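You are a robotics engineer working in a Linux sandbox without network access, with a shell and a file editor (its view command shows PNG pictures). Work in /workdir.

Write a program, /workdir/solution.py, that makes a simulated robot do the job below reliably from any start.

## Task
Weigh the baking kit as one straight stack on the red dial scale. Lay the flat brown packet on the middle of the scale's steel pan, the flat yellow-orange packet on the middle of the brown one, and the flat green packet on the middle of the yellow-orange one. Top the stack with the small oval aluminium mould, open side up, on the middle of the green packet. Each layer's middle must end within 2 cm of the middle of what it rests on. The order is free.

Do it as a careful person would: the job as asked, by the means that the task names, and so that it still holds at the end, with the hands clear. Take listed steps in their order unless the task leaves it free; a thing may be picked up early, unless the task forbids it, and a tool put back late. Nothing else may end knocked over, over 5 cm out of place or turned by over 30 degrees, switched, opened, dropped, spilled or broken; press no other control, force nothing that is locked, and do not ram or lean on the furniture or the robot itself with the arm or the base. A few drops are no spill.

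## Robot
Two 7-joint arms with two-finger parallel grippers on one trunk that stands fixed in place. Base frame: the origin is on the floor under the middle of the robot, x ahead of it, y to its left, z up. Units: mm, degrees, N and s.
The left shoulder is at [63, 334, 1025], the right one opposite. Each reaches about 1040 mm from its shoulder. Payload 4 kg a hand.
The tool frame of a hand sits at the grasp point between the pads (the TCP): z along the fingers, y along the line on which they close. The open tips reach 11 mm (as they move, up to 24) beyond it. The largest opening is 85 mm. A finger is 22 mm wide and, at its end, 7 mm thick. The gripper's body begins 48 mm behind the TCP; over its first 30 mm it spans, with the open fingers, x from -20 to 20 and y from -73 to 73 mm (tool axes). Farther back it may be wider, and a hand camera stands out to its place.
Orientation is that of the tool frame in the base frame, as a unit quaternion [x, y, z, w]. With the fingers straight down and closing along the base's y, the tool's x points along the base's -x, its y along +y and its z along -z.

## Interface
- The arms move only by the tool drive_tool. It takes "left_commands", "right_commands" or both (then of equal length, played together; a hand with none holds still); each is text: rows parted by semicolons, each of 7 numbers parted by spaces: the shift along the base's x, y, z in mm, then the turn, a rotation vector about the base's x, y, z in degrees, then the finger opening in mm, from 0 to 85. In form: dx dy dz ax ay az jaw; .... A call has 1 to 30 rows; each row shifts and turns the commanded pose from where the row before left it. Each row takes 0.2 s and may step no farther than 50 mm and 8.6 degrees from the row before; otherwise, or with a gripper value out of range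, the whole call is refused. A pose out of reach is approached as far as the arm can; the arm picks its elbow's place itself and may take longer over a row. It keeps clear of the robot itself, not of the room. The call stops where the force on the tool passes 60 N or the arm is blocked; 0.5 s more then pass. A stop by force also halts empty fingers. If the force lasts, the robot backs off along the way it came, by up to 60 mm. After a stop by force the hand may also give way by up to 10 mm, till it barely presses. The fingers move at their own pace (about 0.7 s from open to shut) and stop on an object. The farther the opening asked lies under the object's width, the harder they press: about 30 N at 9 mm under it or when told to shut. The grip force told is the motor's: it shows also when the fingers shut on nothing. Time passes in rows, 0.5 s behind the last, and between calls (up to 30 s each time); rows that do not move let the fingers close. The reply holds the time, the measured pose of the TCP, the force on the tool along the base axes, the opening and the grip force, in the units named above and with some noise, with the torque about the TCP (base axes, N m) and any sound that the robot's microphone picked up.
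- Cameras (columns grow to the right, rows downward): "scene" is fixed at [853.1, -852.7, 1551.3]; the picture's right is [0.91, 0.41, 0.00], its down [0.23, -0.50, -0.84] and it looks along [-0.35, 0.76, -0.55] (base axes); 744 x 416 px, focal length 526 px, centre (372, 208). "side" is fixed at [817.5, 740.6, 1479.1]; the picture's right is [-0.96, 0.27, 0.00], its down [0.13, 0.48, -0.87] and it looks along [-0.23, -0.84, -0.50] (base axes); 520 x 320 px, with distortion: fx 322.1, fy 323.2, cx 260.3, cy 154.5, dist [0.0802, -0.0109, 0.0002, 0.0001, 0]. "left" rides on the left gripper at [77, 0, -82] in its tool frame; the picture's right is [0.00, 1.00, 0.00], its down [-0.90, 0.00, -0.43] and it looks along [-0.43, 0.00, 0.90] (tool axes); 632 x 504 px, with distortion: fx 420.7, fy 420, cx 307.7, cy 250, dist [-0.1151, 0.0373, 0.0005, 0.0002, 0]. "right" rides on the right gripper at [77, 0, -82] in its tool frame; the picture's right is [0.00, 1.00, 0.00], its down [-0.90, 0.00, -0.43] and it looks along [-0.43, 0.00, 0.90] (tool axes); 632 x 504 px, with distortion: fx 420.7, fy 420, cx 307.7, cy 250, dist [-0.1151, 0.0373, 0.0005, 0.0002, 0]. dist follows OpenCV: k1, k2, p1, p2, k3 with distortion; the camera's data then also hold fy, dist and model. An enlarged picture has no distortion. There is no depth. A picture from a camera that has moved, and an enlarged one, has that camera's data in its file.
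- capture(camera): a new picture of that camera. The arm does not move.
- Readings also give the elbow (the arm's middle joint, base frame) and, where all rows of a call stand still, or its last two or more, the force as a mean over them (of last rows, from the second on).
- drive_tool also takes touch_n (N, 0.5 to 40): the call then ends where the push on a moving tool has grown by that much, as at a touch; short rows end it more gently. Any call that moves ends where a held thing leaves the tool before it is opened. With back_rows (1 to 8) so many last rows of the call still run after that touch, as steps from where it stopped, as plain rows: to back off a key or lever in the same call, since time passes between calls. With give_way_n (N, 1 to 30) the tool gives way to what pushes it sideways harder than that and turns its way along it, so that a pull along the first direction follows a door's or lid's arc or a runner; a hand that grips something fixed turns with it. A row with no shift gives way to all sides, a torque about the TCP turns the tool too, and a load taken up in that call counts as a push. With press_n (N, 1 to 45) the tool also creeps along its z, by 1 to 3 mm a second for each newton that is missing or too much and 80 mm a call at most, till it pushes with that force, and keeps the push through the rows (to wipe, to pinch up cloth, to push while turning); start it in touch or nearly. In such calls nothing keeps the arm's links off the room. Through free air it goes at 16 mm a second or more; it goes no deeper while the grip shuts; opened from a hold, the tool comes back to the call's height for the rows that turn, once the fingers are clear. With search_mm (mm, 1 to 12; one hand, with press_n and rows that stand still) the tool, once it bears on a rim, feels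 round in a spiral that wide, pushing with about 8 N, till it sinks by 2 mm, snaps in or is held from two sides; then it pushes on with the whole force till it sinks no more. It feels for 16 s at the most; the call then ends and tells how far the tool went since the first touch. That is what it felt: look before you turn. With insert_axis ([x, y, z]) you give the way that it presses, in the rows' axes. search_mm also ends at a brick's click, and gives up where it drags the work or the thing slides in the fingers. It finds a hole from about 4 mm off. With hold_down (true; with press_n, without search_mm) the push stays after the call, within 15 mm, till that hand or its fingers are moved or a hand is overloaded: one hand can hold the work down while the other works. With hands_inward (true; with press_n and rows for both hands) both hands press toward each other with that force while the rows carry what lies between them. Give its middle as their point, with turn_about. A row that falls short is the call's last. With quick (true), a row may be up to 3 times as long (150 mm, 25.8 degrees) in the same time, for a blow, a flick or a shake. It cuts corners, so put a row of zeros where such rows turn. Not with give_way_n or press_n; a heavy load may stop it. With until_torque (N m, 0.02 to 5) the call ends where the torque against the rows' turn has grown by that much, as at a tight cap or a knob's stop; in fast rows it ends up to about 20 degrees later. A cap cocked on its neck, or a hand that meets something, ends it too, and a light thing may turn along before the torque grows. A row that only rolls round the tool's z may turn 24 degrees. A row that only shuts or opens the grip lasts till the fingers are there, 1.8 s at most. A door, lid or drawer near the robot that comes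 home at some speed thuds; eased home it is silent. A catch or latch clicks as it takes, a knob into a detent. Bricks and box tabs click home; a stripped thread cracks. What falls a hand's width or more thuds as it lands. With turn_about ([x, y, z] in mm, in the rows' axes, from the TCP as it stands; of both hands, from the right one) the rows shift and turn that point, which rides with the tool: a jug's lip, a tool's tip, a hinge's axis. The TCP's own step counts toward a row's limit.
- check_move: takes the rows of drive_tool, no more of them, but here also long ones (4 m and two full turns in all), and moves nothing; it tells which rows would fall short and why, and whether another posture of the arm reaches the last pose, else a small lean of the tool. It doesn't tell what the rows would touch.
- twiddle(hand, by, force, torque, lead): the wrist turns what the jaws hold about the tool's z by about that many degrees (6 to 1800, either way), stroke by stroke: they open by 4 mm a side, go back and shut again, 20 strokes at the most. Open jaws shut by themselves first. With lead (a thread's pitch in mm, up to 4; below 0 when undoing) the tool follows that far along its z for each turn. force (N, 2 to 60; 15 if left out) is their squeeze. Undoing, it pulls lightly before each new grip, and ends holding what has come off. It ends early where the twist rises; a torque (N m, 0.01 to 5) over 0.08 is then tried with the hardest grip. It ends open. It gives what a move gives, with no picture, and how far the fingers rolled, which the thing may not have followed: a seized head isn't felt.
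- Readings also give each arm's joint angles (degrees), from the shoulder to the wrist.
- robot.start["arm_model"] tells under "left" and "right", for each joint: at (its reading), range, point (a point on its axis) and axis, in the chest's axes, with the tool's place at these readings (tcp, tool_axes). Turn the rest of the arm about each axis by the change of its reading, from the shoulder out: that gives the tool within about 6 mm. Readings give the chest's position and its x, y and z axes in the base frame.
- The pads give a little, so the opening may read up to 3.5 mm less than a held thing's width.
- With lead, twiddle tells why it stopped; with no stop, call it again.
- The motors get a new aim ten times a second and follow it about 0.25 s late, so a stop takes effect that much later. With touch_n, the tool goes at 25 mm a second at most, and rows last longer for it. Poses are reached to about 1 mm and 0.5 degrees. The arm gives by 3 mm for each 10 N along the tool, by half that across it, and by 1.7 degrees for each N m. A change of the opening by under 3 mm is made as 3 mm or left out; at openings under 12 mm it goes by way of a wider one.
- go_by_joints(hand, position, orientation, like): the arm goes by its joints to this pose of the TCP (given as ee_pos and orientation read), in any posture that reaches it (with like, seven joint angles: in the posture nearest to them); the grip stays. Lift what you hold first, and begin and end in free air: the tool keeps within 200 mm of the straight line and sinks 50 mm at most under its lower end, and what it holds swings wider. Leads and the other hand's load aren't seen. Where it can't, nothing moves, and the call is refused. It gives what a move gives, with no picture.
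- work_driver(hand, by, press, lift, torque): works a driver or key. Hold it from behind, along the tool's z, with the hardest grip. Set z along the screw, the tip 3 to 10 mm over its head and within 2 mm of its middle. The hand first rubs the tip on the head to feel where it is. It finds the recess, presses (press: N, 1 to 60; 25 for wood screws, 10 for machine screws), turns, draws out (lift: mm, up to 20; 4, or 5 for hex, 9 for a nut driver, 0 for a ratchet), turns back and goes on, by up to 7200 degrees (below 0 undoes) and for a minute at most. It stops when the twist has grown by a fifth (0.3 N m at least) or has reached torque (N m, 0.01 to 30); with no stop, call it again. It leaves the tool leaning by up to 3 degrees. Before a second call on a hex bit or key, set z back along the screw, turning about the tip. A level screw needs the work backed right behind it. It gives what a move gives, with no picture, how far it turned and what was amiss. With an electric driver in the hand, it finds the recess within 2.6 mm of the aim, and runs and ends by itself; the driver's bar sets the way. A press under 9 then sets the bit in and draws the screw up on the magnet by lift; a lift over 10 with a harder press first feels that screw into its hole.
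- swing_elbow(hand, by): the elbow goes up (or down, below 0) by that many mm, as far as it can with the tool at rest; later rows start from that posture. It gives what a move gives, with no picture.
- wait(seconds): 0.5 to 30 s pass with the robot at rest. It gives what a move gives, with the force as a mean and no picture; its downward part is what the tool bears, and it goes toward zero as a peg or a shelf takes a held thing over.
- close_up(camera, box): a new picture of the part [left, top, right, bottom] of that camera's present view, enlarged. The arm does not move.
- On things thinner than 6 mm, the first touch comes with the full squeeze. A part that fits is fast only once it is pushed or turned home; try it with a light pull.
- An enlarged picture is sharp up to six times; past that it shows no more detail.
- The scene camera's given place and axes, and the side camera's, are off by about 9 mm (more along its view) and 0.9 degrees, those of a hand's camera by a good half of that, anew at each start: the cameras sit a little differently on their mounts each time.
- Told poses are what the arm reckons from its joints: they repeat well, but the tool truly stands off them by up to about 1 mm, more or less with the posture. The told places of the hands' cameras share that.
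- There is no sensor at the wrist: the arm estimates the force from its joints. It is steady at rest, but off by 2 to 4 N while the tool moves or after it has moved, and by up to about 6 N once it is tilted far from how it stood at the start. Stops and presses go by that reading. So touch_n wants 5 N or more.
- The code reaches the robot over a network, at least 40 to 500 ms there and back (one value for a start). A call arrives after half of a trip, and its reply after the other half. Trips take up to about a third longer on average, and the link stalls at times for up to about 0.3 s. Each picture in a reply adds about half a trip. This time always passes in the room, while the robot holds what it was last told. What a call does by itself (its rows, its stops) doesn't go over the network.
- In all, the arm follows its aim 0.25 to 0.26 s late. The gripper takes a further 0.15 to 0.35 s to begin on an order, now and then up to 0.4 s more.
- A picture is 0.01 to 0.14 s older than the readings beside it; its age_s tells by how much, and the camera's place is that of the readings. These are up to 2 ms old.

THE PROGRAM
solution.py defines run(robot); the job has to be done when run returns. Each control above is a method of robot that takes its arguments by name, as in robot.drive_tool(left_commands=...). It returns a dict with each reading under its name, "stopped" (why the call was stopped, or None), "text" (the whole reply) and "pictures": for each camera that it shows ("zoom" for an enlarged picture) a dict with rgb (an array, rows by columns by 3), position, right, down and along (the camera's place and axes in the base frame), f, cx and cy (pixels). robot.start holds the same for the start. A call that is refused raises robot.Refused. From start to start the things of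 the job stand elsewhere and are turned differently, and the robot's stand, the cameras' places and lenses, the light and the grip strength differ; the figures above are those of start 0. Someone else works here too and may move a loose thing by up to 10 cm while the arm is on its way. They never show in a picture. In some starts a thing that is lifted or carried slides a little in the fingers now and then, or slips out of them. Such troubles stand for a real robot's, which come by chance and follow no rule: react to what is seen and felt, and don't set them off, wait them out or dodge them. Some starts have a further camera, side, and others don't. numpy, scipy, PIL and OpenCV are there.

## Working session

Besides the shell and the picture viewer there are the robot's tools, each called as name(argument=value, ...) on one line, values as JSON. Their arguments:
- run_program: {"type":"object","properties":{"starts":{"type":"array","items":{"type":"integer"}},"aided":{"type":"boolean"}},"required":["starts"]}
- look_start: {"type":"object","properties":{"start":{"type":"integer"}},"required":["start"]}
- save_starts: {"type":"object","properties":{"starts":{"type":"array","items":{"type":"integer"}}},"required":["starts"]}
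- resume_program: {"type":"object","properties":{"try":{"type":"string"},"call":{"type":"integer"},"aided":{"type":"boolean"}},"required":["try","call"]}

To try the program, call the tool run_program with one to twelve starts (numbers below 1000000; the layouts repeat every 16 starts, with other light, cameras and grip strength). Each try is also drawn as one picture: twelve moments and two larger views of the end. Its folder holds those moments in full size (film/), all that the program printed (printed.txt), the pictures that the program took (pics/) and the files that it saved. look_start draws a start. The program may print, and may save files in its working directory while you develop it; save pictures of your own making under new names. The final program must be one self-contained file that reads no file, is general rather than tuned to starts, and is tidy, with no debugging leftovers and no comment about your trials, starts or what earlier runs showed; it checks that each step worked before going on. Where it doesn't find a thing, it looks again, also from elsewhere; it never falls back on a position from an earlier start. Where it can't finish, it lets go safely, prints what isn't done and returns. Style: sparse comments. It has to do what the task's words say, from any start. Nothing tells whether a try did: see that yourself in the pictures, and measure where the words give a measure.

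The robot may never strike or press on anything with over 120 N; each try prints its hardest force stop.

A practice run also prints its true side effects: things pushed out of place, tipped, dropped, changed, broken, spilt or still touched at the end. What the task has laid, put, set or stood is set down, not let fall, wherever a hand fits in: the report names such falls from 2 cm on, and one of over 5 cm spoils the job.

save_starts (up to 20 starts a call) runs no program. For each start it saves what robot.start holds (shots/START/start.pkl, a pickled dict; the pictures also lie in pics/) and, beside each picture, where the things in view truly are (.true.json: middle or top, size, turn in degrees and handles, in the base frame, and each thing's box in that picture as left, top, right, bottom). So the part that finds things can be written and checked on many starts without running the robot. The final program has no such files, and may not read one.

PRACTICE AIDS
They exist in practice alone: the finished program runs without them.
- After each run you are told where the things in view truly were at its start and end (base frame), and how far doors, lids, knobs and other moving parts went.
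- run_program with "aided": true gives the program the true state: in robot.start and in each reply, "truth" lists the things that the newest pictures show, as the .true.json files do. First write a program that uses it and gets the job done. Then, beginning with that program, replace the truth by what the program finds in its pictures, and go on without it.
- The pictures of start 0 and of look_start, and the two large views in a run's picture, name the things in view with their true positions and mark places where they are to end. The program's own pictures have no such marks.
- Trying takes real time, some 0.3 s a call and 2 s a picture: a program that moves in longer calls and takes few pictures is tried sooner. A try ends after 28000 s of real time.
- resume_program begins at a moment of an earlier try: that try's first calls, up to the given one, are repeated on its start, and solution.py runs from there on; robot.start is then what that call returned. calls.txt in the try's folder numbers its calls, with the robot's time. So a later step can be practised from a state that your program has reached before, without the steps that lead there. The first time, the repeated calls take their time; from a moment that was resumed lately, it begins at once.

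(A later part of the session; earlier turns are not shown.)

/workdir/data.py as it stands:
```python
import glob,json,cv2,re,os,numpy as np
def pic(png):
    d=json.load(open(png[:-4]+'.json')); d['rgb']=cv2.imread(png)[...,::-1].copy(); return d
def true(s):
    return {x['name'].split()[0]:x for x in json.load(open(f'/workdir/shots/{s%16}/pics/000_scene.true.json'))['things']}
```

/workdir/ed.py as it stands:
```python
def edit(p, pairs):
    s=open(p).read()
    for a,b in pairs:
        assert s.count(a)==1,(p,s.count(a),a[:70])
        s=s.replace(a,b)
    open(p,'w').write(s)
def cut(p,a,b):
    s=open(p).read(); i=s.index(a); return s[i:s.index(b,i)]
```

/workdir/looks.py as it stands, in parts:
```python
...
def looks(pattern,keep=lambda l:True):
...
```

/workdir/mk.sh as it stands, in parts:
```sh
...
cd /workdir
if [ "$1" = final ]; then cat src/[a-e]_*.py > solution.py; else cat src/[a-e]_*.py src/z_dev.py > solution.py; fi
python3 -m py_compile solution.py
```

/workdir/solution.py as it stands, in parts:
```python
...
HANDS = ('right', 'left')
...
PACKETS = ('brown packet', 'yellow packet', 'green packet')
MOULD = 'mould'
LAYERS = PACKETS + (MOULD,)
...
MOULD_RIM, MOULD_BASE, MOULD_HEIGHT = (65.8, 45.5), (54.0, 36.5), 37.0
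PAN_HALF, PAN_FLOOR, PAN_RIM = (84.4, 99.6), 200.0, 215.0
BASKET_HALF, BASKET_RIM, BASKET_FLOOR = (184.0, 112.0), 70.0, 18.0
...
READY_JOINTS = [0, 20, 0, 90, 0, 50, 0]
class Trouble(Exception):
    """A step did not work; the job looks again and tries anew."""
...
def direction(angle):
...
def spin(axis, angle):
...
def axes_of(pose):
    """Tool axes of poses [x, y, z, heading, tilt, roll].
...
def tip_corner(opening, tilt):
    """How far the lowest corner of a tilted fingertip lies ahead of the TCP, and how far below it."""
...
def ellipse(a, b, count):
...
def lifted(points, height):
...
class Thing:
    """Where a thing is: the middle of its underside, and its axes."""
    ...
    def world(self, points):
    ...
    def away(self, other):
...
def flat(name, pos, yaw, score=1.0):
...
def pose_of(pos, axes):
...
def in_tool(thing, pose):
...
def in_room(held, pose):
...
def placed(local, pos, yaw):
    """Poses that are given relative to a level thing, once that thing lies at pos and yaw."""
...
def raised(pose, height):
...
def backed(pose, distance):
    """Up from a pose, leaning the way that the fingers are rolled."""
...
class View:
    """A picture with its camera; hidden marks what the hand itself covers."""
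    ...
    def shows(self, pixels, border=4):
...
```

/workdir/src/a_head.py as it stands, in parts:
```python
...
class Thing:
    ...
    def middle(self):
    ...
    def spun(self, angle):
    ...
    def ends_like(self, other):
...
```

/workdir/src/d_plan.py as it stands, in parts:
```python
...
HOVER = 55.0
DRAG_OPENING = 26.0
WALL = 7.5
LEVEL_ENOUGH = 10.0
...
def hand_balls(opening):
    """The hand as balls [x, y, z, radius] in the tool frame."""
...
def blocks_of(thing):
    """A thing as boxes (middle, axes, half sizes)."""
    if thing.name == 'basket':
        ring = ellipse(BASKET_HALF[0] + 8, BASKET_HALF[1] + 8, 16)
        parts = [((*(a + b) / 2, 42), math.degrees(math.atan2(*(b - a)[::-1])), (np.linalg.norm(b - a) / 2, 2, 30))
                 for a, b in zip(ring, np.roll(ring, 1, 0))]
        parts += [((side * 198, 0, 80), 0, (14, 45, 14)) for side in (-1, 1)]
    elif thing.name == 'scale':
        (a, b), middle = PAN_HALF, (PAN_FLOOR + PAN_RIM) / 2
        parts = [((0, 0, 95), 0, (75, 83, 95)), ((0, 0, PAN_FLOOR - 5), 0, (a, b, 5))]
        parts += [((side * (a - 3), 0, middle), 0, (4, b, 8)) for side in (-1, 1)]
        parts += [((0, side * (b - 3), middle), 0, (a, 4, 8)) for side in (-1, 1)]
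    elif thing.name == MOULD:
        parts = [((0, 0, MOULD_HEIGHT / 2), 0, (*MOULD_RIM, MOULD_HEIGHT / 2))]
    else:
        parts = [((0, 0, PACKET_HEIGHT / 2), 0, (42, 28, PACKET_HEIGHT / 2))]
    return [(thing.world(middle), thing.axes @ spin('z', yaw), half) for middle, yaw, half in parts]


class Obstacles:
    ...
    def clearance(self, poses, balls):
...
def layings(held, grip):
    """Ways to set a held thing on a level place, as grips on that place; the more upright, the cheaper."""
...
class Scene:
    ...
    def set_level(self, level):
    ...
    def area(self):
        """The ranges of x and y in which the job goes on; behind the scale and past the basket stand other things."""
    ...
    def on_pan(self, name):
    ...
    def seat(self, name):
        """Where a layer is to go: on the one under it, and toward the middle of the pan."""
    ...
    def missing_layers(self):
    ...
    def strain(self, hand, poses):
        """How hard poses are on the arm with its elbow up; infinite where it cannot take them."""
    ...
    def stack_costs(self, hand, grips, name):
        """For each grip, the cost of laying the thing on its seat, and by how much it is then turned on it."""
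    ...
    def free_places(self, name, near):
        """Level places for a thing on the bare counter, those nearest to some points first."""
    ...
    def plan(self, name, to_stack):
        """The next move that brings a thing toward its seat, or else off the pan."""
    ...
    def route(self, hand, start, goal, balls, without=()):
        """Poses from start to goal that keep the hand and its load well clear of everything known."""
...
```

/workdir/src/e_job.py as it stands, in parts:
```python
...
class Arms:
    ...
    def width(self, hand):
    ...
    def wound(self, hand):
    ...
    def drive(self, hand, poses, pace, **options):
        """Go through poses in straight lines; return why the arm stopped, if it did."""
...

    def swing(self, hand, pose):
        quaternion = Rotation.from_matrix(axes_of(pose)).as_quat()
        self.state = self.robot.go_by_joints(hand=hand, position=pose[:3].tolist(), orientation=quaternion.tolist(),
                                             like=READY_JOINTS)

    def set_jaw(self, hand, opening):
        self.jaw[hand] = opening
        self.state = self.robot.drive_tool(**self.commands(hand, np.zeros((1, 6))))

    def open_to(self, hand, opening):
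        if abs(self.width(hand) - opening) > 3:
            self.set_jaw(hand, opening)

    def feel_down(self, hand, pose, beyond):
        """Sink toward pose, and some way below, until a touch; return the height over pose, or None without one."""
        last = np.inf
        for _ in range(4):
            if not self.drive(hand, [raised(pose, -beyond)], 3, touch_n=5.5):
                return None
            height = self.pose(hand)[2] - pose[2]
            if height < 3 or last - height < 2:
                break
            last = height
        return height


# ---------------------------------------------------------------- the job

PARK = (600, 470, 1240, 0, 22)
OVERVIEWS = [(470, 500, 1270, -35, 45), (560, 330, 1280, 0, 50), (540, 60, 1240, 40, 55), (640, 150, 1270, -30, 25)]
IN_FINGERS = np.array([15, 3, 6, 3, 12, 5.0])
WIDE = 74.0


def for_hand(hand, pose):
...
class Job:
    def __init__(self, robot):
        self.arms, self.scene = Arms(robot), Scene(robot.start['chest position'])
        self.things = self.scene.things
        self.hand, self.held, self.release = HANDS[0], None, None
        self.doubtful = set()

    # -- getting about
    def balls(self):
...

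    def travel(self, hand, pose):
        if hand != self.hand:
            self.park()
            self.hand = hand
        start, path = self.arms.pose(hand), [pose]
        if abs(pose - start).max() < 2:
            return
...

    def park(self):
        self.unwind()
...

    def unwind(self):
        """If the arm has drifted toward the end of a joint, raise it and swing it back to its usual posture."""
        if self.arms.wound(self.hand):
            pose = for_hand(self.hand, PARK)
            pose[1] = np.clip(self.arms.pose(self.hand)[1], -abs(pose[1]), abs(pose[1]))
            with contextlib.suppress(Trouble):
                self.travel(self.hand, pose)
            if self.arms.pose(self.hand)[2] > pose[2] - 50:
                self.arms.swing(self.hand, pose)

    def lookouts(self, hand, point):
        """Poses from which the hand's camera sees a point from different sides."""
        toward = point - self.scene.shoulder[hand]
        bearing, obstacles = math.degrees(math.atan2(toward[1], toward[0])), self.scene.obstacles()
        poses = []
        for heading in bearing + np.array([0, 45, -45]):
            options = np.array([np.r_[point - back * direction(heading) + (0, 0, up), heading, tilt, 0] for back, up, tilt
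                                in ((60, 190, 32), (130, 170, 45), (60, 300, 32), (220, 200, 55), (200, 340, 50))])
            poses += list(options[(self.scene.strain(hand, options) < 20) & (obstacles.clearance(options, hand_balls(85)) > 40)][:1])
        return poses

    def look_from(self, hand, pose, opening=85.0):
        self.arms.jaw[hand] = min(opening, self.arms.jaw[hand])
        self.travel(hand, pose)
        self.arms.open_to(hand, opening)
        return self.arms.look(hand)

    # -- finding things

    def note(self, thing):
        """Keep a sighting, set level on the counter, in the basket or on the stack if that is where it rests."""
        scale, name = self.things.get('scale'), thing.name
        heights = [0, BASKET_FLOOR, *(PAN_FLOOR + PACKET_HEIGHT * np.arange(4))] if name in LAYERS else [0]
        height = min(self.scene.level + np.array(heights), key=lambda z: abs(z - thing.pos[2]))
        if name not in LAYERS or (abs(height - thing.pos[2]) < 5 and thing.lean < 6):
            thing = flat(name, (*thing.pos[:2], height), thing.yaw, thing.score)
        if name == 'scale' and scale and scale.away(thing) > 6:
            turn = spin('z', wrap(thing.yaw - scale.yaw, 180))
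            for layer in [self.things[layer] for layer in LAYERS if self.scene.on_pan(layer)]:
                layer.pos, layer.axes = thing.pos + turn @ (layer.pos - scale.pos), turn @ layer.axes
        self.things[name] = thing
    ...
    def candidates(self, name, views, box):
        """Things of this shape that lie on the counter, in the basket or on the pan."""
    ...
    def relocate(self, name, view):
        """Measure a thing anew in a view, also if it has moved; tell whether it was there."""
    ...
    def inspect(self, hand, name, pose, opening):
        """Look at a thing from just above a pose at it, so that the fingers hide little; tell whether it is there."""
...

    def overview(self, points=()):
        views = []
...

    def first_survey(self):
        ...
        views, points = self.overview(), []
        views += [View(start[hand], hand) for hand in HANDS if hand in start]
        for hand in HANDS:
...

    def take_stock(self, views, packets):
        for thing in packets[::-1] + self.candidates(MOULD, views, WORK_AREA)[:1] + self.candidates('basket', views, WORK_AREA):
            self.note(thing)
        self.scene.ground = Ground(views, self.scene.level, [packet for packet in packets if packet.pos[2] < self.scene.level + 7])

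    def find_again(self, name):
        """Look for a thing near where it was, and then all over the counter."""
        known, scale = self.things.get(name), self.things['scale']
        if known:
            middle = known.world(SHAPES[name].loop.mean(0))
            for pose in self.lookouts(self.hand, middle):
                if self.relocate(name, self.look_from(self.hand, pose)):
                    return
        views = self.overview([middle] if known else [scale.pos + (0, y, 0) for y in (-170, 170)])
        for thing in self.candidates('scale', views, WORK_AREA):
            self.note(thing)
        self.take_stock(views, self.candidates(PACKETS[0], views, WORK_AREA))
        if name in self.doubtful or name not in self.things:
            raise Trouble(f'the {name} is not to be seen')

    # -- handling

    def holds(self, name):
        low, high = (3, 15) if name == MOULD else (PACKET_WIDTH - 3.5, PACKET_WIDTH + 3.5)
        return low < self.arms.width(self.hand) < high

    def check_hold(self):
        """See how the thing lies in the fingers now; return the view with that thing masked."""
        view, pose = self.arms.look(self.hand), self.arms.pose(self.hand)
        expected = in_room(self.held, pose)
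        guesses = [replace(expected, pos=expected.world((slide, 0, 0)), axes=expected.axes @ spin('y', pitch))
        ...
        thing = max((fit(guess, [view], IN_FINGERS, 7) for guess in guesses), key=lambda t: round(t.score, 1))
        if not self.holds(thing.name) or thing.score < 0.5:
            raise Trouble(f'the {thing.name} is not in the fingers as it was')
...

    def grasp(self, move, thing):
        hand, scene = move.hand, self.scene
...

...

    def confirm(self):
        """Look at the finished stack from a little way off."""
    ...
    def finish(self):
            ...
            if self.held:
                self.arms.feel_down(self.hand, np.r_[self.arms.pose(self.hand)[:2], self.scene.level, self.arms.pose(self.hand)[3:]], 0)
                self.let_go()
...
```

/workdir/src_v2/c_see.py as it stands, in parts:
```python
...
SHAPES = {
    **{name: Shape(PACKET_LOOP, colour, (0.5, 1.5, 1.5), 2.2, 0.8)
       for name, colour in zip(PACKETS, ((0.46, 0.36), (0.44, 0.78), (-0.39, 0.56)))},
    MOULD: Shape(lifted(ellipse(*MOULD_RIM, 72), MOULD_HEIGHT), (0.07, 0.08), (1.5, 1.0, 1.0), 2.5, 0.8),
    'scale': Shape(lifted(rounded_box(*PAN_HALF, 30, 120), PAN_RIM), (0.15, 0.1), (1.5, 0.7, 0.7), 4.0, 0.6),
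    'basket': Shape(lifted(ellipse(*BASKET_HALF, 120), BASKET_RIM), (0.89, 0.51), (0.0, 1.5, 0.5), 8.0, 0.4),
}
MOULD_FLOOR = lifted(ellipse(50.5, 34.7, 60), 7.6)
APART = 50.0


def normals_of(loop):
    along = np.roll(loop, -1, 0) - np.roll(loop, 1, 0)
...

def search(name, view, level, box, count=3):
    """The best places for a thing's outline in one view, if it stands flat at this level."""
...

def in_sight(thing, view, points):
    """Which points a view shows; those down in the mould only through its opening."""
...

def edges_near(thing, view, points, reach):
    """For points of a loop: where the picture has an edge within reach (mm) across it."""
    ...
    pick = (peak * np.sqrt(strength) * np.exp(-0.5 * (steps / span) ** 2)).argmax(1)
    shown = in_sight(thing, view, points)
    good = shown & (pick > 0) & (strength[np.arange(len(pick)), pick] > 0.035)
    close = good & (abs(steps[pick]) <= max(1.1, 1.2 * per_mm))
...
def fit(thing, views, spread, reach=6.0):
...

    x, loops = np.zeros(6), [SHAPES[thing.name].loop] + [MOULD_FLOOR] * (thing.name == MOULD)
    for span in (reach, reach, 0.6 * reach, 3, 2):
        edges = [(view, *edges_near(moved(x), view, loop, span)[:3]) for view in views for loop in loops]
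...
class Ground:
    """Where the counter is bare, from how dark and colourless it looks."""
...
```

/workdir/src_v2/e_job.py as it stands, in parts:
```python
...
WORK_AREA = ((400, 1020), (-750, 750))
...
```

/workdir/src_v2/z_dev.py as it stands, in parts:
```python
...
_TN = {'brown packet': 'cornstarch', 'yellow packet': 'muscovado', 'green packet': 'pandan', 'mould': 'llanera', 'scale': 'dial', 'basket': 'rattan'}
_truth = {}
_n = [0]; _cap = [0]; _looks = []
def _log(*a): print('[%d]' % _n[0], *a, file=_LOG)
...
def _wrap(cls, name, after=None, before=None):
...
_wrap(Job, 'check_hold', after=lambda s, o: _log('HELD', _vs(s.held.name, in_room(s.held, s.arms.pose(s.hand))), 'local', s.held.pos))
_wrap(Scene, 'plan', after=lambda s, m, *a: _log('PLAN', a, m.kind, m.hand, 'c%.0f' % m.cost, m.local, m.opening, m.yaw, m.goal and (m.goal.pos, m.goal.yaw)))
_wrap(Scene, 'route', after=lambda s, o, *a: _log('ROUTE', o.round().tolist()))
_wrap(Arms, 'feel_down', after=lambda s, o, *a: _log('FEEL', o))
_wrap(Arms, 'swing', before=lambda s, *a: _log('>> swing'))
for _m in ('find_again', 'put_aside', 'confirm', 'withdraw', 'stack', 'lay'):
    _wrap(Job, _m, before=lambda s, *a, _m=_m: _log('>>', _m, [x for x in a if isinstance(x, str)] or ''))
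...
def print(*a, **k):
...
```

```bash
cd /workdir && python3 - <<'E'
from ed import *
p='src/d_plan.py'
edit(p,[
(cut(p,"        ring = ellipse(BASKET_HALF[0] + 8","        parts += [((side * 198"),'''        parts = [((0, 0, BASKET_FLOOR / 2), 0, (140, 80, BASKET_FLOOR / 2))]
        for grow, height, half in ((8, 55, 17), (-10, 28, 10)):
            ring = ellipse(*np.add(BASKET_HALF, grow), 16)
            parts += [((*(a + b) / 2, height), math.degrees(math.atan2(*(b - a)[::-1])), (math.dist(a, b) / 2, 2, half))
                      for a, b in zip(ring, np.roll(ring, 1, 0))]
'''),
])
p='src/c_see.py'
edit(p,[
("""MOULD_FLOOR = lifted(ellipse(50.5, 34.7, 60), 7.6)
""","""MOULD_FLOOR = lifted(ellipse(50.5, 34.7, 60), 7.6)
MOULD_FOOT = lifted(ellipse(*MOULD_BASE, 60), 1.0)
"""),
(cut(p,"def normals_of(","def search("),'''def loops_of(name):
    return [SHAPES[name].loop] + [MOULD_FLOOR, MOULD_FOOT] * (name == MOULD)


def normals_of(loop):
    along = (np.roll(loop, -1, -2) - np.roll(loop, 1, -2))[..., :2]
    return along[..., ::-1] * (1, -1) / np.maximum(np.linalg.norm(along, axis=-1, keepdims=True), 1e-9)


'''),
(cut(p,"def in_sight(","def edges_near("),'''def in_sight(name, loop, eye):
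    """Which points of a loop show as an outline to an eye that is given in the thing's own axes."""
    toward = eye[..., None, :] - loop
    toward /= np.linalg.norm(toward, axis=-1, keepdims=True)
    rise = toward[..., 2]
    if name != MOULD:
        return abs(rise) > 0.3
    if loop[0, 2] == MOULD_FLOOR[0, 2]:
        at_rim = loop + toward * ((MOULD_HEIGHT - loop[:, 2]) / np.maximum(rise, 0.01))[..., None]
        return np.linalg.norm(at_rim[..., :2] / MOULD_RIM, axis=-1) < 0.9
    wall_faces = (toward * lifted(normals_of(loop), -0.28)).sum(-1) > 0.15
    return wall_faces | (rise * np.sign(loop[0, 2] - MOULD_HEIGHT / 2) > 0.1)


'''),
("    shown = in_sight(thing, view, points)\n","    shown = view.shows(pixels) & in_sight(thing.name, points, (view.pos - thing.pos) @ thing.axes)\n"),
("    x, loops = np.zeros(6), [SHAPES[thing.name].loop] + [MOULD_FLOOR] * (thing.name == MOULD)\n","    x, loops = np.zeros(6), loops_of(thing.name)\n"),
])

p='src/e_job.py'
edit(p,[
(cut(p,"    def swing(self","    def set_jaw("),'''    def swing(self, hand, pose):
        """Go to a pose by the joints, in the arm's usual posture; tell whether there was a way."""
        quaternion = Rotation.from_matrix(axes_of(pose)).as_quat()
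        try:
            self.state = self.robot.go_by_joints(hand=hand, position=pose[:3].tolist(), orientation=quaternion.tolist(),
                                                 like=READY_JOINTS)
        except self.robot.Refused:
            return False
        return True

'''),
(cut(p,"    def feel_down(","# ---------------------------------------------------------------- the job"),'''    def feel(self, hand, pose, below):
        """Go to pose, and some way below it, until a touch; return how far short of pose that came, or None."""
        way, last = (self.pose(hand) - pose)[:3], np.inf
        for _ in range(4):
            if not self.drive(hand, [raised(pose, -below)], 3, touch_n=5.5):
                return None
            short = (self.pose(hand) - pose)[:3] @ way / np.linalg.norm(way)
            if short < 3 or last - short < 2:
                break
            last = short
        return short


'''),
("""        self.hand, self.held, self.release = HANDS[0], None, None
        self.doubtful = set()
""","""        self.hand, self.held, self.grip = HANDS[0], None, None
        self.doubtful, self.searches = set(), 0
"""),
(cut(p,"    def unwind(","    def look_from("),'''    def unwind(self):
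        """If the arm has drifted toward the end of a joint, raise it and swing it back to its usual posture."""
        hand, park = self.hand, for_hand(self.hand, PARK)
        if not self.arms.wound(hand):
            return
        high = park.copy()
        high[1] = np.clip(self.arms.pose(hand)[1], -abs(park[1]), abs(park[1]))
        for pose in (high, raised(self.arms.pose(hand), 120), park):
            with contextlib.suppress(Trouble):
                self.travel(hand, pose)
            if self.arms.pose(hand)[2] > park[2] - 50:
                if any(self.arms.swing(hand, goal) for goal in (high, park, for_hand(hand, OVERVIEWS[0]))):
                    return

    def lookouts(self, hand, point):
        """Poses from which the hand's camera sees a point from above, and aslant from different sides."""
        toward = point - self.scene.shoulder[hand]
        bearing, obstacles = math.degrees(math.atan2(toward[1], toward[0])), self.scene.obstacles()
        steep, slanting = [(60, 190, 32), (60, 300, 32)], [(220, 200, 50), (170, 210, 42), (200, 330, 45), (130, 170, 45)]
        poses = []
        for turns, stances in (((0, 25, -25), steep + slanting), ((65, 45, 25), slanting), ((-65, -45, -25), slanting),
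                               ((0, 12, -12), slanting)):
            options = np.array([np.r_[point - back * direction(bearing + turn) + (0, 0, up), bearing + turn, tilt, 0]
                                for turn in turns for back, up, tilt in stances])
            usable = (self.scene.strain(hand, options) < 15) & (obstacles.clearance(options, hand_balls(85)) > 40)
            poses += [pose for pose in options[usable] if all(math.dist(pose, other) > 60 for other in poses)][:1]
        return poses

    def look_round(self, hand, poses):
        """Views from as many of these poses as the arm gets to."""
        views = []
        for pose in poses:
            try:
                views.append(self.look_from(hand, pose))
            except Trouble:
                self.withdraw()
                self.unwind()
        return views

'''),
(cut(p,"    def overview(","        views += [View(start"),'''    def overview(self):
        views = []
        for hand in sorted(HANDS, key=lambda hand: hand != self.hand):
            if self.scene.ground:
                self.park()
            self.hand = hand
            self.arms.swing(hand, for_hand(hand, OVERVIEWS[0]))
            views += self.look_round(hand, [for_hand(hand, pose) for pose in OVERVIEWS])
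            self.park()
        return views

    def first_survey(self):
        """Look over the counter with both hands, and learn from the views how their cameras sit."""
        start = self.arms.robot.start['pictures']
        self.arms.swing('left', for_hand('left', OVERVIEWS[0]))
        views, points = self.overview(), []
'''),
(cut(p,"    def take_stock(","    # -- handling"),'''    def take_stock(self, views, packets):
        for thing in self.candidates('basket', views, WORK_AREA):
            self.note(thing)
        for thing in packets[::-1] + self.candidates(MOULD, views, self.scene.area())[:1]:
            self.note(thing)
        on_counter = [packet for packet in packets if packet.pos[2] < self.scene.level + 7]
        self.scene.ground = Ground(views, self.scene.level, on_counter)

    def look_closely(self, name, point):
        """Look from several sides for a thing that lies near a point, any way up; tell whether it was there."""
        hand = max(HANDS, key=lambda hand: (min(len(self.lookouts(hand, point)), 3), hand == self.hand))
        views = self.look_round(hand, self.lookouts(hand, point))
        box = np.clip(point[:2, None] + (-220, 220), *np.transpose(self.scene.area())[..., None])
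        found = self.pick_out(name, views, box)
        if found:
            self.note(found[0])
        return bool(found)

    def pick_out(self, name, views, box):
        return [thing for thing in self.candidates(name, views, box) if thing.name == name]

    def find_again(self, name):
        """Look for a thing near where it was, and then all over the counter."""
        known = self.things.get(name)
        if known and self.look_closely(name, known.world(SHAPES[name].loop.mean(0))):
            return
        self.searches += 1
        raise Trouble(f'the {name} is not to be seen')

'''),
(cut(p,"    def holds(","    def check_hold("),'''    def holds(self):
        return 2.5 < self.arms.width(self.hand) - self.arms.jaw[self.hand] < 15

'''),
("if not self.holds(thing.name) or thing.score","if not self.holds() or thing.score"),
(cut(p,"    def grasp(","    def confirm("),'''    def grasp(self, move):
        hand, scene, thing, grip = move.hand, self.scene, move.thing, move.grip
        pose, lengthwise = placed(grip, thing), thing.lean > LEVEL_ENOUGH
        on_counter = thing.name in PACKETS and thing.lean < 1 and thing.pos[2] < scene.level + 3
        self.arms.move(hand, [backed(pose, 35, lengthwise)], 12)
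        if on_counter:
            spare = tip_corner(grip['width'], pose[4])[1] - tip_corner(grip['opening'], pose[4])[1] + 1.2
            short = self.arms.feel(hand, raised(pose, -spare), 8)
        else:
            short = self.arms.feel(hand, pose, 0)
        if short is not None:
            if short > 6:
                scene.failed.append(pose)
                raise Trouble(f'something is in the way at the {thing.name}')
            pose = backed(pose, short + (0 if on_counter else 2), lengthwise)
            self.arms.move(hand, [pose], 5)
            if on_counter:
                scene.set_level(scene.level + short)
                thing = replace(thing, pos=thing.pos + (0, 0, short))
        self.arms.set_jaw(hand, 0 if grip['width'] == WALL else grip['width'] - 6)
        if not self.holds():
            self.arms.set_jaw(hand, grip['opening'])
            self.arms.move(hand, [backed(pose, HOVER, lengthwise)], 10)
            raise Trouble(f'the fingers missed the {thing.name}')
        self.held, self.grip = in_tool(thing, pose), grip
        self.arms.move(hand, [raised(pose, HOVER)], 10)

    def laying_pose(self):
        """The pose that lays the held thing on its seat, as level as the arm can."""
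        name, ways = self.held.name, layings(self.held, self.grip)
        ways = ways[ways['cost'] < 130]
        costs, turns = self.scene.stack_costs(self.hand, ways, name)
        if not np.isfinite(costs).any():
            raise Trouble(f'the {name} cannot reach the stack as it is held')
        best = np.argmin(costs + ways['cost'])
        return placed(ways[best], self.scene.seat(name).spun(turns[best]))

    def let_go(self, lengthwise=False):
        pose = self.arms.pose(self.hand)
        thing, self.held = in_room(self.held, pose), None
        self.note(flat(thing.name, (*thing.middle[:2], thing.lowest), thing.yaw))
        self.doubtful.add(thing.name)
        self.arms.set_jaw(self.hand, self.grip['opening'])
        self.arms.move(self.hand, [backed(pose, HOVER, lengthwise)], 10)

    def stack(self):
        """Carry the held thing to the scale, look at what it is to rest on, and lay it there."""
        hand, name, scene = self.hand, self.held.name, self.scene
        pose = self.laying_pose()
        ahead = direction(pose[3])
        self.travel(hand, pose + np.r_[1.6 * (scene.seat(name).pos - pose[:3]) * (1, 1, 0) - 145 * ahead + (0, 0, 80), 0, 0, 0])
        view = self.check_hold()
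        under = ['scale', *LAYERS[:LAYERS.index(name)][-1:]]
        if not all(self.relocate(other, view) for other in under) or scene.missing_layers()[0] != name:
            raise Trouble('the stack is not as it was left')
        over = raised(self.laying_pose(), CARRY + (PAN_RIM - PAN_FLOOR) * (name == LAYERS[0]))
        self.travel(hand, over - np.r_[120 * ahead, 0, 0, 0], over)
        for _ in range(3):
            self.check_hold()
            pose = self.laying_pose()
            if abs(raised(pose, 14) - self.arms.pose(hand)).max() < 3:
                break
            self.arms.move(hand, [raised(pose, 14)], 8)
        short = self.arms.feel(hand, pose, 22)
        if short is None or not self.holds():
            raise Trouble(f'the {name} did not come to rest')
        self.let_go()
        self.inspect(hand, name, raised(pose, short), self.grip['opening'])

    def put_aside(self, *wished):
        """Set the held thing down by feel, as upright as can be, on a wished place or else on a free one nearby."""
        hand, scene, ways = self.hand, self.scene, layings(self.held, self.grip)
        places = itertools.chain(wished, scene.free_places(self.held.name, [self.arms.pose(hand)]))
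        best, pose = np.inf, None
        for count, place in enumerate(itertools.islice(places, 300)):
            if best < ways['cost'].min() + 30 + 2 * count:
                break
            for goal in (place, place.spun(180)):
                costs = scene.costs(hand, ways, goal, (), True) + ways['cost']
                if costs.min() < best:
                    best, way, pose = costs.min(), ways[costs.argmin()], placed(ways[costs.argmin()], goal)
        if pose is None:
            raise Trouble(f'there is no place for the {self.held.name}')
        self.travel(hand, raised(pose, HOVER))
        self.arms.feel(hand, pose, 22)
        self.let_go(way['cost'] > 4 * LEVEL_ENOUGH)
        if way['cost'] < 4 * LEVEL_ENOUGH:
            self.inspect(hand, place.name, pose, self.grip['opening'])

    def drag(self, move):
        hand, thing, pose = move.hand, move.thing, placed(move.grip, move.thing)
        self.arms.move(hand, [raised(pose, 20)], 12)
        short = self.arms.feel(hand, pose, 7)
        if short is None or short > 6:
            self.scene.failed.append(pose)
            raise Trouble(f'the fingers did not land on the {thing.name}')
        end = self.arms.pose(hand) + np.r_[(move.goal.pos - thing.pos)[:2], np.zeros(4)]
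        self.arms.drive(hand, [self.arms.pose(hand), end], 8, press_n=7, insert_axis=[0, 0, -1])
        end = self.arms.pose(hand)
        self.things[thing.name] = replace(thing, pos=thing.pos + np.r_[(end - pose)[:2], 0])
        self.arms.move(hand, [raised(end, HOVER)], 12)
        self.inspect(hand, thing.name, end, DRAG_OPENING)

    def approach(self, move):
        """Bring the hand over a thing; tell whether the thing still lies as the move supposes."""
        before, opening = move.thing, move.grip['opening']
        pose = placed(move.grip, before)
        if before.lean < 30:
            if not self.inspect(move.hand, before.name, pose, opening):
                return False
            move.thing = self.things[before.name].ends_like(before)
            if math.dist(move.thing.pos, before.pos) > 8 or abs(move.thing.axes - before.axes).max() > 0.1:
                return False
        self.doubtful.add(before.name)
        self.arms.open_to(move.hand, opening)
        self.travel(move.hand, backed(pose, HOVER, before.lean > LEVEL_ENOUGH))
        return True

    def advance(self, name, to_stack):
        """Bring a thing one move nearer to where it belongs."""
        self.doubtful.add(name)
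        move = self.scene.plan(name, to_stack)
        try:
            if not self.approach(move):
                return
        except Trouble:
            self.scene.failed.append(placed(move.grip, move.thing))
            raise
        if move.kind == 'drag':
            return self.drag(move)
        self.grasp(move)
        if move.kind == 'right':
            return self.put_aside()
        self.check_hold()
        return self.stack() if move.kind == 'stack' else self.put_aside(move.goal)

    def withdraw(self):
        """After trouble: note a thing that has left the fingers, and get the hand into free air."""
        pose, scene = self.arms.pose(self.hand), self.scene
        if self.held:
            self.arms.set_jaw(self.hand, self.arms.jaw[self.hand])
        if self.held and not self.holds():
            thing, self.held = in_room(self.held, pose), None
            over_pan = thing.away(self.things['scale']) < PAN_HALF[0] and thing.pos[2] > scene.level + PAN_FLOOR - 20
            self.things[thing.name] = flat(thing.name, (*thing.pos[:2], scene.level + PAN_FLOOR * over_pan), thing.yaw)
            self.doubtful.add(thing.name)
            self.arms.set_jaw(self.hand, self.grip['opening'])
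        if scene.ground and scene.obstacles([self.held.name] if self.held else []).clearance(pose[None], self.balls()) < 15:
            self.arms.drive(self.hand, [raised(pose, HOVER)], 10)

'''),
(cut(p,"    def travel(","    def park("),'''    def travel(self, hand, *poses):
        """Go to the first pose by a clear way, and straight on through the others."""
        if hand != self.hand:
            self.park()
            self.hand = hand
        start, path = self.arms.pose(hand), list(poses)
        if abs(poses[-1] - start).max() < 2:
            return
        if self.scene.ground:
            path[:1] = self.scene.route(hand, start, poses[0], self.balls(), [self.held.name] if self.held else [])
        self.arms.move(hand, path, 26 if self.held else 40)

'''),
("WIDE = 74.0\n","WIDE = 74.0\nCARRY = 26.0\n"),
("self.arms.feel_down(self.hand, np.r_","self.arms.feel(self.hand, np.r_"),
])
p='src/z_dev.py'
edit(p,[
("m.local, m.opening, m.yaw, m.goal and","placed(m.grip, m.thing), m.grip['opening'], m.grip['width'], m.goal and"),
("_wrap(Arms, 'feel_down'","_wrap(Arms, 'feel'"),
("'stack', 'lay')","'stack', 'look_closely', 'overview')"),
("_wrap(Arms, 'swing', before=lambda s, *a: _log('>> swing'))","_wrap(Arms, 'swing', after=lambda s, o, *a: _log('>> swing', o))"),
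])
E
cat > src/y_collect.py <<'E'

# ======== dev: release things in awkward attitudes and photograph how they land
import random as _random
def _risky(job, name, rng):
    sc = job.scene; S = sc.things['scale'].pos; L = sc.level; U = rng.uniform
    kinds = ['rim', 'stack', 'front', 'tilt', 'tilt'] + (['basket'] * 3 + ['tilt'] if name == MOULD else ['front'])
    kind = rng.choice(kinds); axes = np.eye(3)
    top = max([L + PAN_RIM] + [t.pos[2] + 12 for n, t in sc.things.items() if n in PACKETS and n != name and sc.on_pan(n)])
    if kind == 'rim': p = (S[0] - 85 + U(-20, 25), S[1] + U(-40, 40), top + U(20, 50))
    elif kind == 'stack': p = (S[0] + U(-60, 5), S[1] + U(-25, 25), top + U(20, 50))
    elif kind == 'front':
        p = (S[0] - 75 - U(15, 30) - (15 if name == MOULD else 0), S[1] + U(-40, 40), L + 50); axes = spin('y', -U(40, 65))
    elif kind == 'tilt':
        p = (U(580, 660), S[1] + U(-150, 200), L + (U(40, 50) if name in PACKETS else U(60, 110)))
        axes = spin('x', rng.choice((-1, 1)) * U(55, 66)) if name in PACKETS else spin('x', rng.choice((-1, 1)) * U(60, 80))
    else:
        B = sc.things['basket']; a = math.radians(U(-160, -60)); d = U(-45, 25)
        p = B.world(((190 + d) * math.cos(a), (116 + d) * math.sin(a), 82 + U(20, 70)))
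    return kind, np.array(p), axes
def _drop(job, rng):
    name = job.held.name
    for _ in range(60):
        kind, p, axes = _risky(job, name, rng)
        for yaw in (rng.uniform(-25, 25), 45, -45, 90, -90)[:1 if kind == 'front' else 5]:
            t = Thing(name, p, spin('z', yaw) @ axes); R = t.axes @ job.held.axes.T
            pose = pose_of(t.pos - R @ job.held.pos, R)
            if np.isfinite(job.scene.strain(job.hand, np.array([pose, raised(pose, 50)]))).all() and job.scene.obstacles([name]).clearance(pose[None], np.vstack([job.balls(), hand_balls(74 if name in PACKETS else 36)])) > 3: break
        else: continue
        try: job.travel(job.hand, pose)
        except Trouble:
            if not job.holds(): return 'natural'
            continue
        _log('DROP', name, kind, p)
        job.arms.set_jaw(job.hand, 74 if name in PACKETS else 36)
        job.arms.drive(job.hand, [backed(pose, 45, True)], 10)
        return kind
def _collect(robot):
    job = Job(robot); job.first_survey(); rng = _random.Random(int(abs(job.arms.corrections['left'][0][0]) * 1e6)); out = []
    intact = True
    class Dropped(Exception): pass
    def go(*a): raise Dropped(_drop(job, rng))
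    for name in LAYERS + (MOULD, MOULD):
        keep = intact and name != MOULD and rng.random() < 0.5
        if name in job.doubtful and out and out[-1]['name'] == name and (not out[-1]['truth'] or out[-1]['truth']['tilt'] > 20): break
        if not keep: job.stack = job.put_aside = go
        else: job.__dict__.pop('stack', None); job.__dict__.pop('put_aside', None)
        for _ in range(5):
            try:
                job.unwind()
                if name in job.doubtful: job.find_again(name)
                job.advance(name, keep)
                if keep and job.scene.on_pan(name): break
            except Dropped as e:
                intact = False
                t = in_room(job.held, job.arms.pose(job.hand)); job.held = None
                S = job.things['scale']; over = t.away(S) < 85 and t.pos[2] > job.scene.level + 180
                pt = np.r_[t.pos[:2], job.scene.level + 20 + 200 * over]
                rec = dict(name=name, kind=str(e), at=t.pos, caps=[], things=dict(job.things), level=job.scene.level, truth=None, corr=job.arms.corrections)
                job.things[name] = flat(name, (*t.pos[:2], job.scene.level + 200 * over), 0)
                for pose in job.lookouts(job.hand, pt):
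                    if job.look_round(job.hand, [pose]): rec['caps'].append((_cap[0], job.hand)); rec['truth'] = _truth.get(_TN[name]) or rec['truth']
                _log('LANDED', name, e, len(rec['caps']), rec['truth'] and {k: rec['truth'].get(k) for k in ('centre', 'tilt', 'yaw')})
                if rec['truth']: job.things[name] = flat(name, np.array(rec['truth']['centre']) - (0, 0, 6 if name in PACKETS else 10), (rec['truth'].get('yaw') or 0) + 90 * (name in PACKETS))
                out.append(rec); _pickle.dump([{**r, 'things': {n: (t.pos, t.axes) for n, t in r['things'].items()}} for r in out], open('drops.pkl', 'wb'))
                break
            except (Trouble, robot.Refused):
                with contextlib.suppress(Trouble, robot.Refused):
                    job.withdraw()
                    if job.held: Job.put_aside(job)
                if _n[0] > 330: return
    print('collected', len(out))
_run = _collect
E
cat src/[a-e]_*.py src/z_dev.py src/y_collect.py > solution.py; python3 -m py_compile solution.py; python3 t_plan.py 0 5 8 13 | cut -c1-400
```

```text
0 bro stack r c1 h-90 t42 w74 r1,2 0.2s | yel stack r c4 h90 t42 w74 r3,2 0.2s | gre stack r c1 h90 t42 w74 r2,2 0.2s | mou shift l c92 h0 t20 w36 ->[730. -36.] y0 r2,2 0.7s | mou stack r c2 h0 t48 w36 r2,2 0.2s
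5 bro stack r c1 h90 t42 w74 r1,2 0.2s | yel stack r c1 h90 t42 w74 r2,2 0.2s | gre drag r c45 h-30 t15 w26 ->[652. -67.] y90 r2,0 2.5s | gre stack r c1 h90 t42 w74 r1,2 0.1s | mou stack r c39 h0 t42 w26 r2,2 0.2s
8 bro stack r c1 h-90 t42 w74 r1,2 0.2s | yel drag r c47 h45 t30 w26 ->[ 646. -111.] y90 r2,0 2.7s | yel stack r c1 h90 t42 w74 r1,2 0.2s | gre drag r c60 h-30 t42 w26 ->[651. -56.] y90 r2,0 1.2s | gre stack r c1 h90 t42 w74 r2,2 0.2s | mou stack r c57 h0 t42 w26 r1,1 0.1s
13 bro stack r c1 h-90 t42 w74 r1,2 0.2s | yel stack r c1 h90 t42 w74 r2,2 0.2s | gre drag r c57 h-0 t30 w26 ->[627. -28.] y90 r2,0 1.8s | gre stack r c1 h90 t42 w74 r1,2 0.2s | mou stack r c39 h0 t42 w26 r2,2 0.1s
```

```bash
cd /workdir && python3 - <<'E'
from ed import *
edit('src/y_collect.py',[
("p = (S[0] - 75 - U(15, 30) - (15 if name == MOULD else 0), S[1] + U(-40, 40), L + 50); axes = spin('y', -U(40, 65))","p = (S[0] - 75 - U(22, 40) - (15 if name == MOULD else 0), S[1] + U(-40, 40), L + U(45, 100)); axes = spin('x', rng.choice((-1, 1)) * U(45, 66))"),
("for yaw in (rng.uniform(-25, 25), 45, -45, 90, -90)[:1 if kind == 'front' else 5]:","for yaw in (rng.uniform(-25, 25), 45, -45, 90, -90)[3 if kind == 'front' else 0:]:"),
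])
E
cat src/[a-e]_*.py src/z_dev.py src/y_collect.py > solution.py; python3 -m py_compile solution.py
```

```text
(no output)
```

run_program(starts=[64,73], aided=true)

```text
start 64: the program ran to its end; ended at 295 s after 198 calls; force stops 0; side effects: llanera mould tipped; llanera mould was dropped, not set down; picture: runs/015_start64/film.png
truly, at the start (base frame, mm): cornstarch packet middle [514.0, -395.0, 886.0], turned 0.0 degrees; dial scale pan top [810.0, -250.0, 1080.0], turned -90.0 degrees; muscovado packet middle [652.0, -139.0, 886.0], turned 0.0 degrees; pandan packet middle [588.0, -32.0, 886.0], turned 0.0 degrees; llanera mould middle [801.0, 230.0, 916.0], turned 0.0 degrees
truly, at the end (base frame, mm): cornstarch packet middle [810.0, -250.0, 1086.0], turned 90.0 degrees; dial scale pan top [810.0, -250.0, 1079.0], turned -90.0 degrees; muscovado packet middle [810.0, -250.0, 1099.0], turned -90.0 degrees; pandan packet middle [810.0, -249.0, 1111.0], turned -89.0 degrees; llanera mould middle [767.0, 82.0, 931.0], turned -12.0 degrees; scale pan middle [810.0, -250.0, 1080.0], slid to 0.8 (shut -3.0, open 24.0); rattan basket middle [801.0, 230.0, 933.0], turned -6.0 degrees; ribbed canister middle [736.0, 710.0, 1004.0], turned 0.0 degrees; dial scale middle [807.0, -250.0, 962.0], turned -90.0 degrees; turf mat middle [811.0, 480.0, 886.0], turned 0.0 degrees; wooden kitchen sign middle [957.0, 515.0, 1083.0], turned -10.0 degrees
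truly, parts that move: scale pan slides from -3 (shut) to 24 (open) mm: -0 at the start, -0 to 3.6 on the way, 0.8 at the end
collected 3

start 73: the program ran to its end; ended at 436 s after 302 calls; force stops 0; side effects: llanera mould tipped; picture: runs/015_start73/film.png
truly, at the start (base frame, mm): cornstarch packet middle [571.0, -338.0, 886.0], turned 0.0 degrees; dial scale pan top [810.0, -200.0, 1080.0], turned -90.0 degrees; muscovado packet middle [497.0, -168.0, 886.0], turned 0.0 degrees; pandan packet middle [661.0, -47.0, 886.0], turned 0.0 degrees; llanera mould middle [740.0, 386.0, 916.0], turned 0.0 degrees; scale pan middle [810.0, -200.0, 1081.0], slid to -0.0 (shut -3.0, open 24.0)
truly, at the end (base frame, mm): cornstarch packet middle [638.0, -210.0, 886.0], turned 0.0 degrees; dial scale pan top [810.0, -200.0, 1080.0], turned -90.0 degrees; muscovado packet middle [634.0, -356.0, 886.0], turned -45.0 degrees; pandan packet middle [625.0, 159.0, 886.0], turned 1.0 degrees; llanera mould middle [606.0, 244.0, 931.0], turned -20.0 degrees; rattan basket middle [740.0, 387.0, 933.0], turned -6.0 degrees; turf mat middle [750.0, 636.0, 886.0], turned 0.0 degrees; scale pan middle [810.0, -200.0, 1081.0], slid to -0.0 (shut -3.0, open 24.0); ribbed canister middle [675.0, 866.0, 1004.0], turned 0.0 degrees; wooden kitchen sign middle [896.0, 671.0, 1083.0], turned -10.0 degrees; dial scale middle [807.0, -200.0, 962.0], turned -90.0 degrees
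truly, parts that move: scale pan slides from -3 (shut) to 24 (open) mm: -0 at the start, -0 to -0 on the way, -0 at the end
collected 2
```

```bash
cd /workdir; grep -h "DROP\|LANDED\|TROUBLE" runs/015_*/log.txt | cut -c1-200; python3 drops.py '015*'
```

```text
[103] DROP mould basket [ 725.6  158.3 1018.1]
[118] LANDED mould basket 4 {'centre': [714.0, 211.0, 916.0], 'tilt': 0, 'yaw': 6.0}
[143] DROP mould tilt [ 604.4 -308.4  981.9]
[158] LANDED mould tilt 4 {'centre': [590.0, -349.0, 898.0], 'tilt': 0, 'yaw': -74.0}
[183] DROP mould basket [ 769.3  114.6 1016.4]
[198] LANDED mould basket 4 {'centre': [767.0, 82.0, 931.0], 'tilt': 75, 'yaw': -12.0}
[90] TROUBLE the stack is not as it was left
[110] TROUBLE the stack is not as it was left
[131] TROUBLE the stack is not as it was left
[153] TROUBLE the stack is not as it was left
[175] TROUBLE the stack is not as it was left
[254] DROP mould basket [597.7 322.9 996. ]
[266] LANDED mould basket 3 {'centre': [596.0, 264.0, 910.0], 'tilt': 0, 'yaw': -3.0}
[289] DROP mould basket [614.1 300.2 988.5]
[296] TROUBLE the left hand did not get there: out of reach
[302] LANDED mould basket 2 {'centre': [606.0, 244.0, 931.0], 'tilt': 75, 'yaw': -20.0}
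015_start64 mould [767.0, 82.0, 931.0] 75
015_start73 mould [606.0, 244.0, 931.0] 75
```

View /workdir/v/a.png

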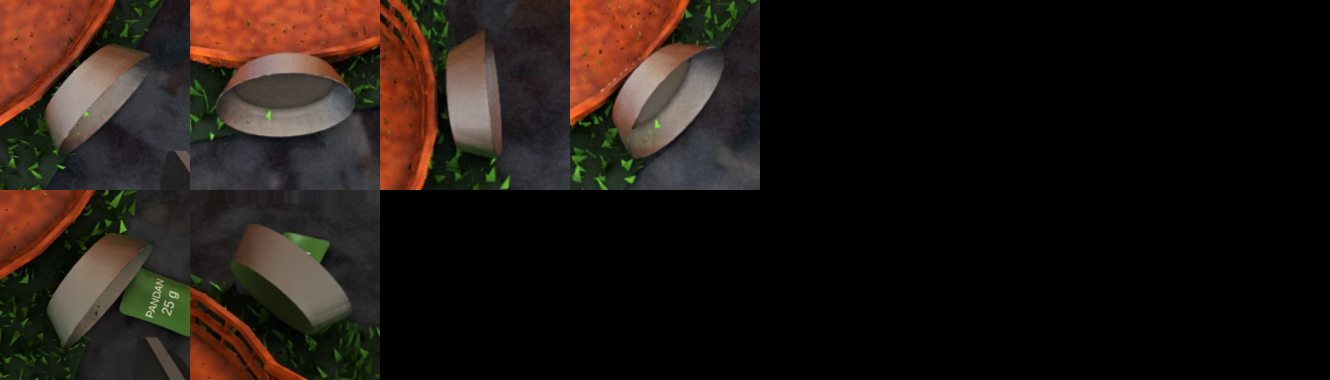

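```bash
cd /workdir && n=$(grep -n "TROUBLE" runs/015_start73/log.txt | head -1 | cut -d: -f1); sed -n "$((n-12)),$((n+3))p" runs/015_start73/log.txt | cut -c1-200; grep -n "RELOC.*False" runs/015_start73/log.txt; python3 - <<'E'
from looks import *
import re
ims=[]
for l in looks('015_start73',lambda l:l['kind']=='held-view'):
    print(l['name'],l['file'],l['pose'],l['pos'])
    if l['name']!='scale': ims.append(cv2.imread(l['file']))
cv2.imwrite('v/a.png',np.hstack(ims[:3])[::1,::1] if len(ims)>2 else ims[0])
E
```

```text
[82]    drive r [ 496.  -177.9  902.1   90.    50.1    0.3] w 74.8 0.0 F [0.1, 0.1, 1.4] q [-47, 56, -60, 104, -6, 41, 96] t 127.1   
[83]    drive r [ 495.9 -177.9  902.1   90.1   50.6   -0. ] w 55.2 33.0 F [0.6, -1.1, 1.8] q [-47, 56, -61, 105, -6, 41, 96] t 129.3   
[84]    drive r [ 496.4 -178.5  957.3   90.    49.9   -0.1] w 55.2 33.2 F [-0.1, -1.5, -1.9] q [-48, 50, -64, 102, -8, 47, 93] t 131.0   
[85] HELD yellow packet [ 495.7 -169.3  936. ] yaw 90.4 lean 2.9 s0.88 ERR [-0.3 -1.6  1. ] yaw 0.4 truetilt 1 local [-10.4  -0.7  20.7]
[85] >> stack 
[85] ROUTE [[608.0, -360.0, 1129.0, 0.0, 48.0, -0.0], [636.0, -349.0, 1194.0, 90.0, 47.0, -0.0]]
[87]    drive r [ 624.2 -353.1 1169.7   54.7   47.5   -0. ] w 55.2 32.9 F [-0.6, 0.4, 0.5] q [-54, 31, -51, 71, -20, 68, 71] t 138.3   
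[89]    drive r [ 634.7 -348.2 1194.5   89.1   46.8   -0.4] w 55.2 33.2 F [-0.9, 1.5, 3.0] q [-29, 56, -66, 15, 6, 117, 78] t 141.4   
[90] HELD yellow packet [ 634.6 -340.6 1173.8] yaw 89.7 lean 1.9 s0.86 ERR [-0.4 -1.4  1.8] yaw 0.7 truetilt 4 local [-9.8 -0.4 19.7]
[90] NOTE scale [ 810.  -200.   880.1] yaw 0.2 lean 0.0 s0.81
[90] RELOC scale True
[90] RELOC brown packet False
[90] TROUBLE the stack is not as it was left
[90] >> withdraw 
[91]    drive r [ 634.7 -348.2 1194.5   89.1   46.8   -0.4] w 55.2 33.0 F [-1.0, 1.4, 3.0] q [-29, 56, -66, 15, 6, 117, 78] t 142.6   
[91] >> put_aside 
111:[90] RELOC brown packet False
144:[110] RELOC brown packet False
178:[131] RELOC brown packet False
213:[153] RELOC brown packet False
248:[175] RELOC brown packet False
scale /workdir/runs/015_start73/pics/109_right.png [ 634.7 -348.2 1194.5   89.1   46.8   -0.4] [ 810.  -200.   879.4]
brown packet /workdir/runs/015_start73/pics/109_right.png [ 634.7 -348.2 1194.5   89.1   46.8   -0.4] [ 637.2 -209.1  879.4]
scale /workdir/runs/015_start73/pics/132_right.png [ 634.9 -348.8 1192.    89.4   47.4   -0.1] [ 810.1 -199.9  879.8]
brown packet /workdir/runs/015_start73/pics/132_right.png [ 634.9 -348.8 1192.    89.4   47.4   -0.1] [ 637.2 -209.1  879.8]
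scale /workdir/runs/015_start73/pics/156_right.png [ 634.5 -349.2 1193.7   89.    45.1   -1. ] [ 809.6 -200.   879.8]
brown packet /workdir/runs/015_start73/pics/156_right.png [ 634.5 -349.2 1193.7   89.    45.1   -1. ] [ 637.2 -209.1  879.8]
scale /workdir/runs/015_start73/pics/180_right.png [ 635.3 -348.8 1192.1   89.6   48.8   -0.5] [ 809.6 -200.   879.9]
brown packet /workdir/runs/015_start73/pics/180_right.png [ 635.3 -348.8 1192.1   89.6   48.8   -0.5] [ 637.2 -209.1  879.9]
scale /workdir/runs/015_start73/pics/204_right.png [ 635.1 -348.5 1192.5   89.4   48.6   -0.4] [ 809.5 -200.1  879.9]
brown packet /workdir/runs/015_start73/pics/204_right.png [ 635.1 -348.5 1192.5   89.4   48.6   -0.4] [ 637.2 -209.1  879.9]
```

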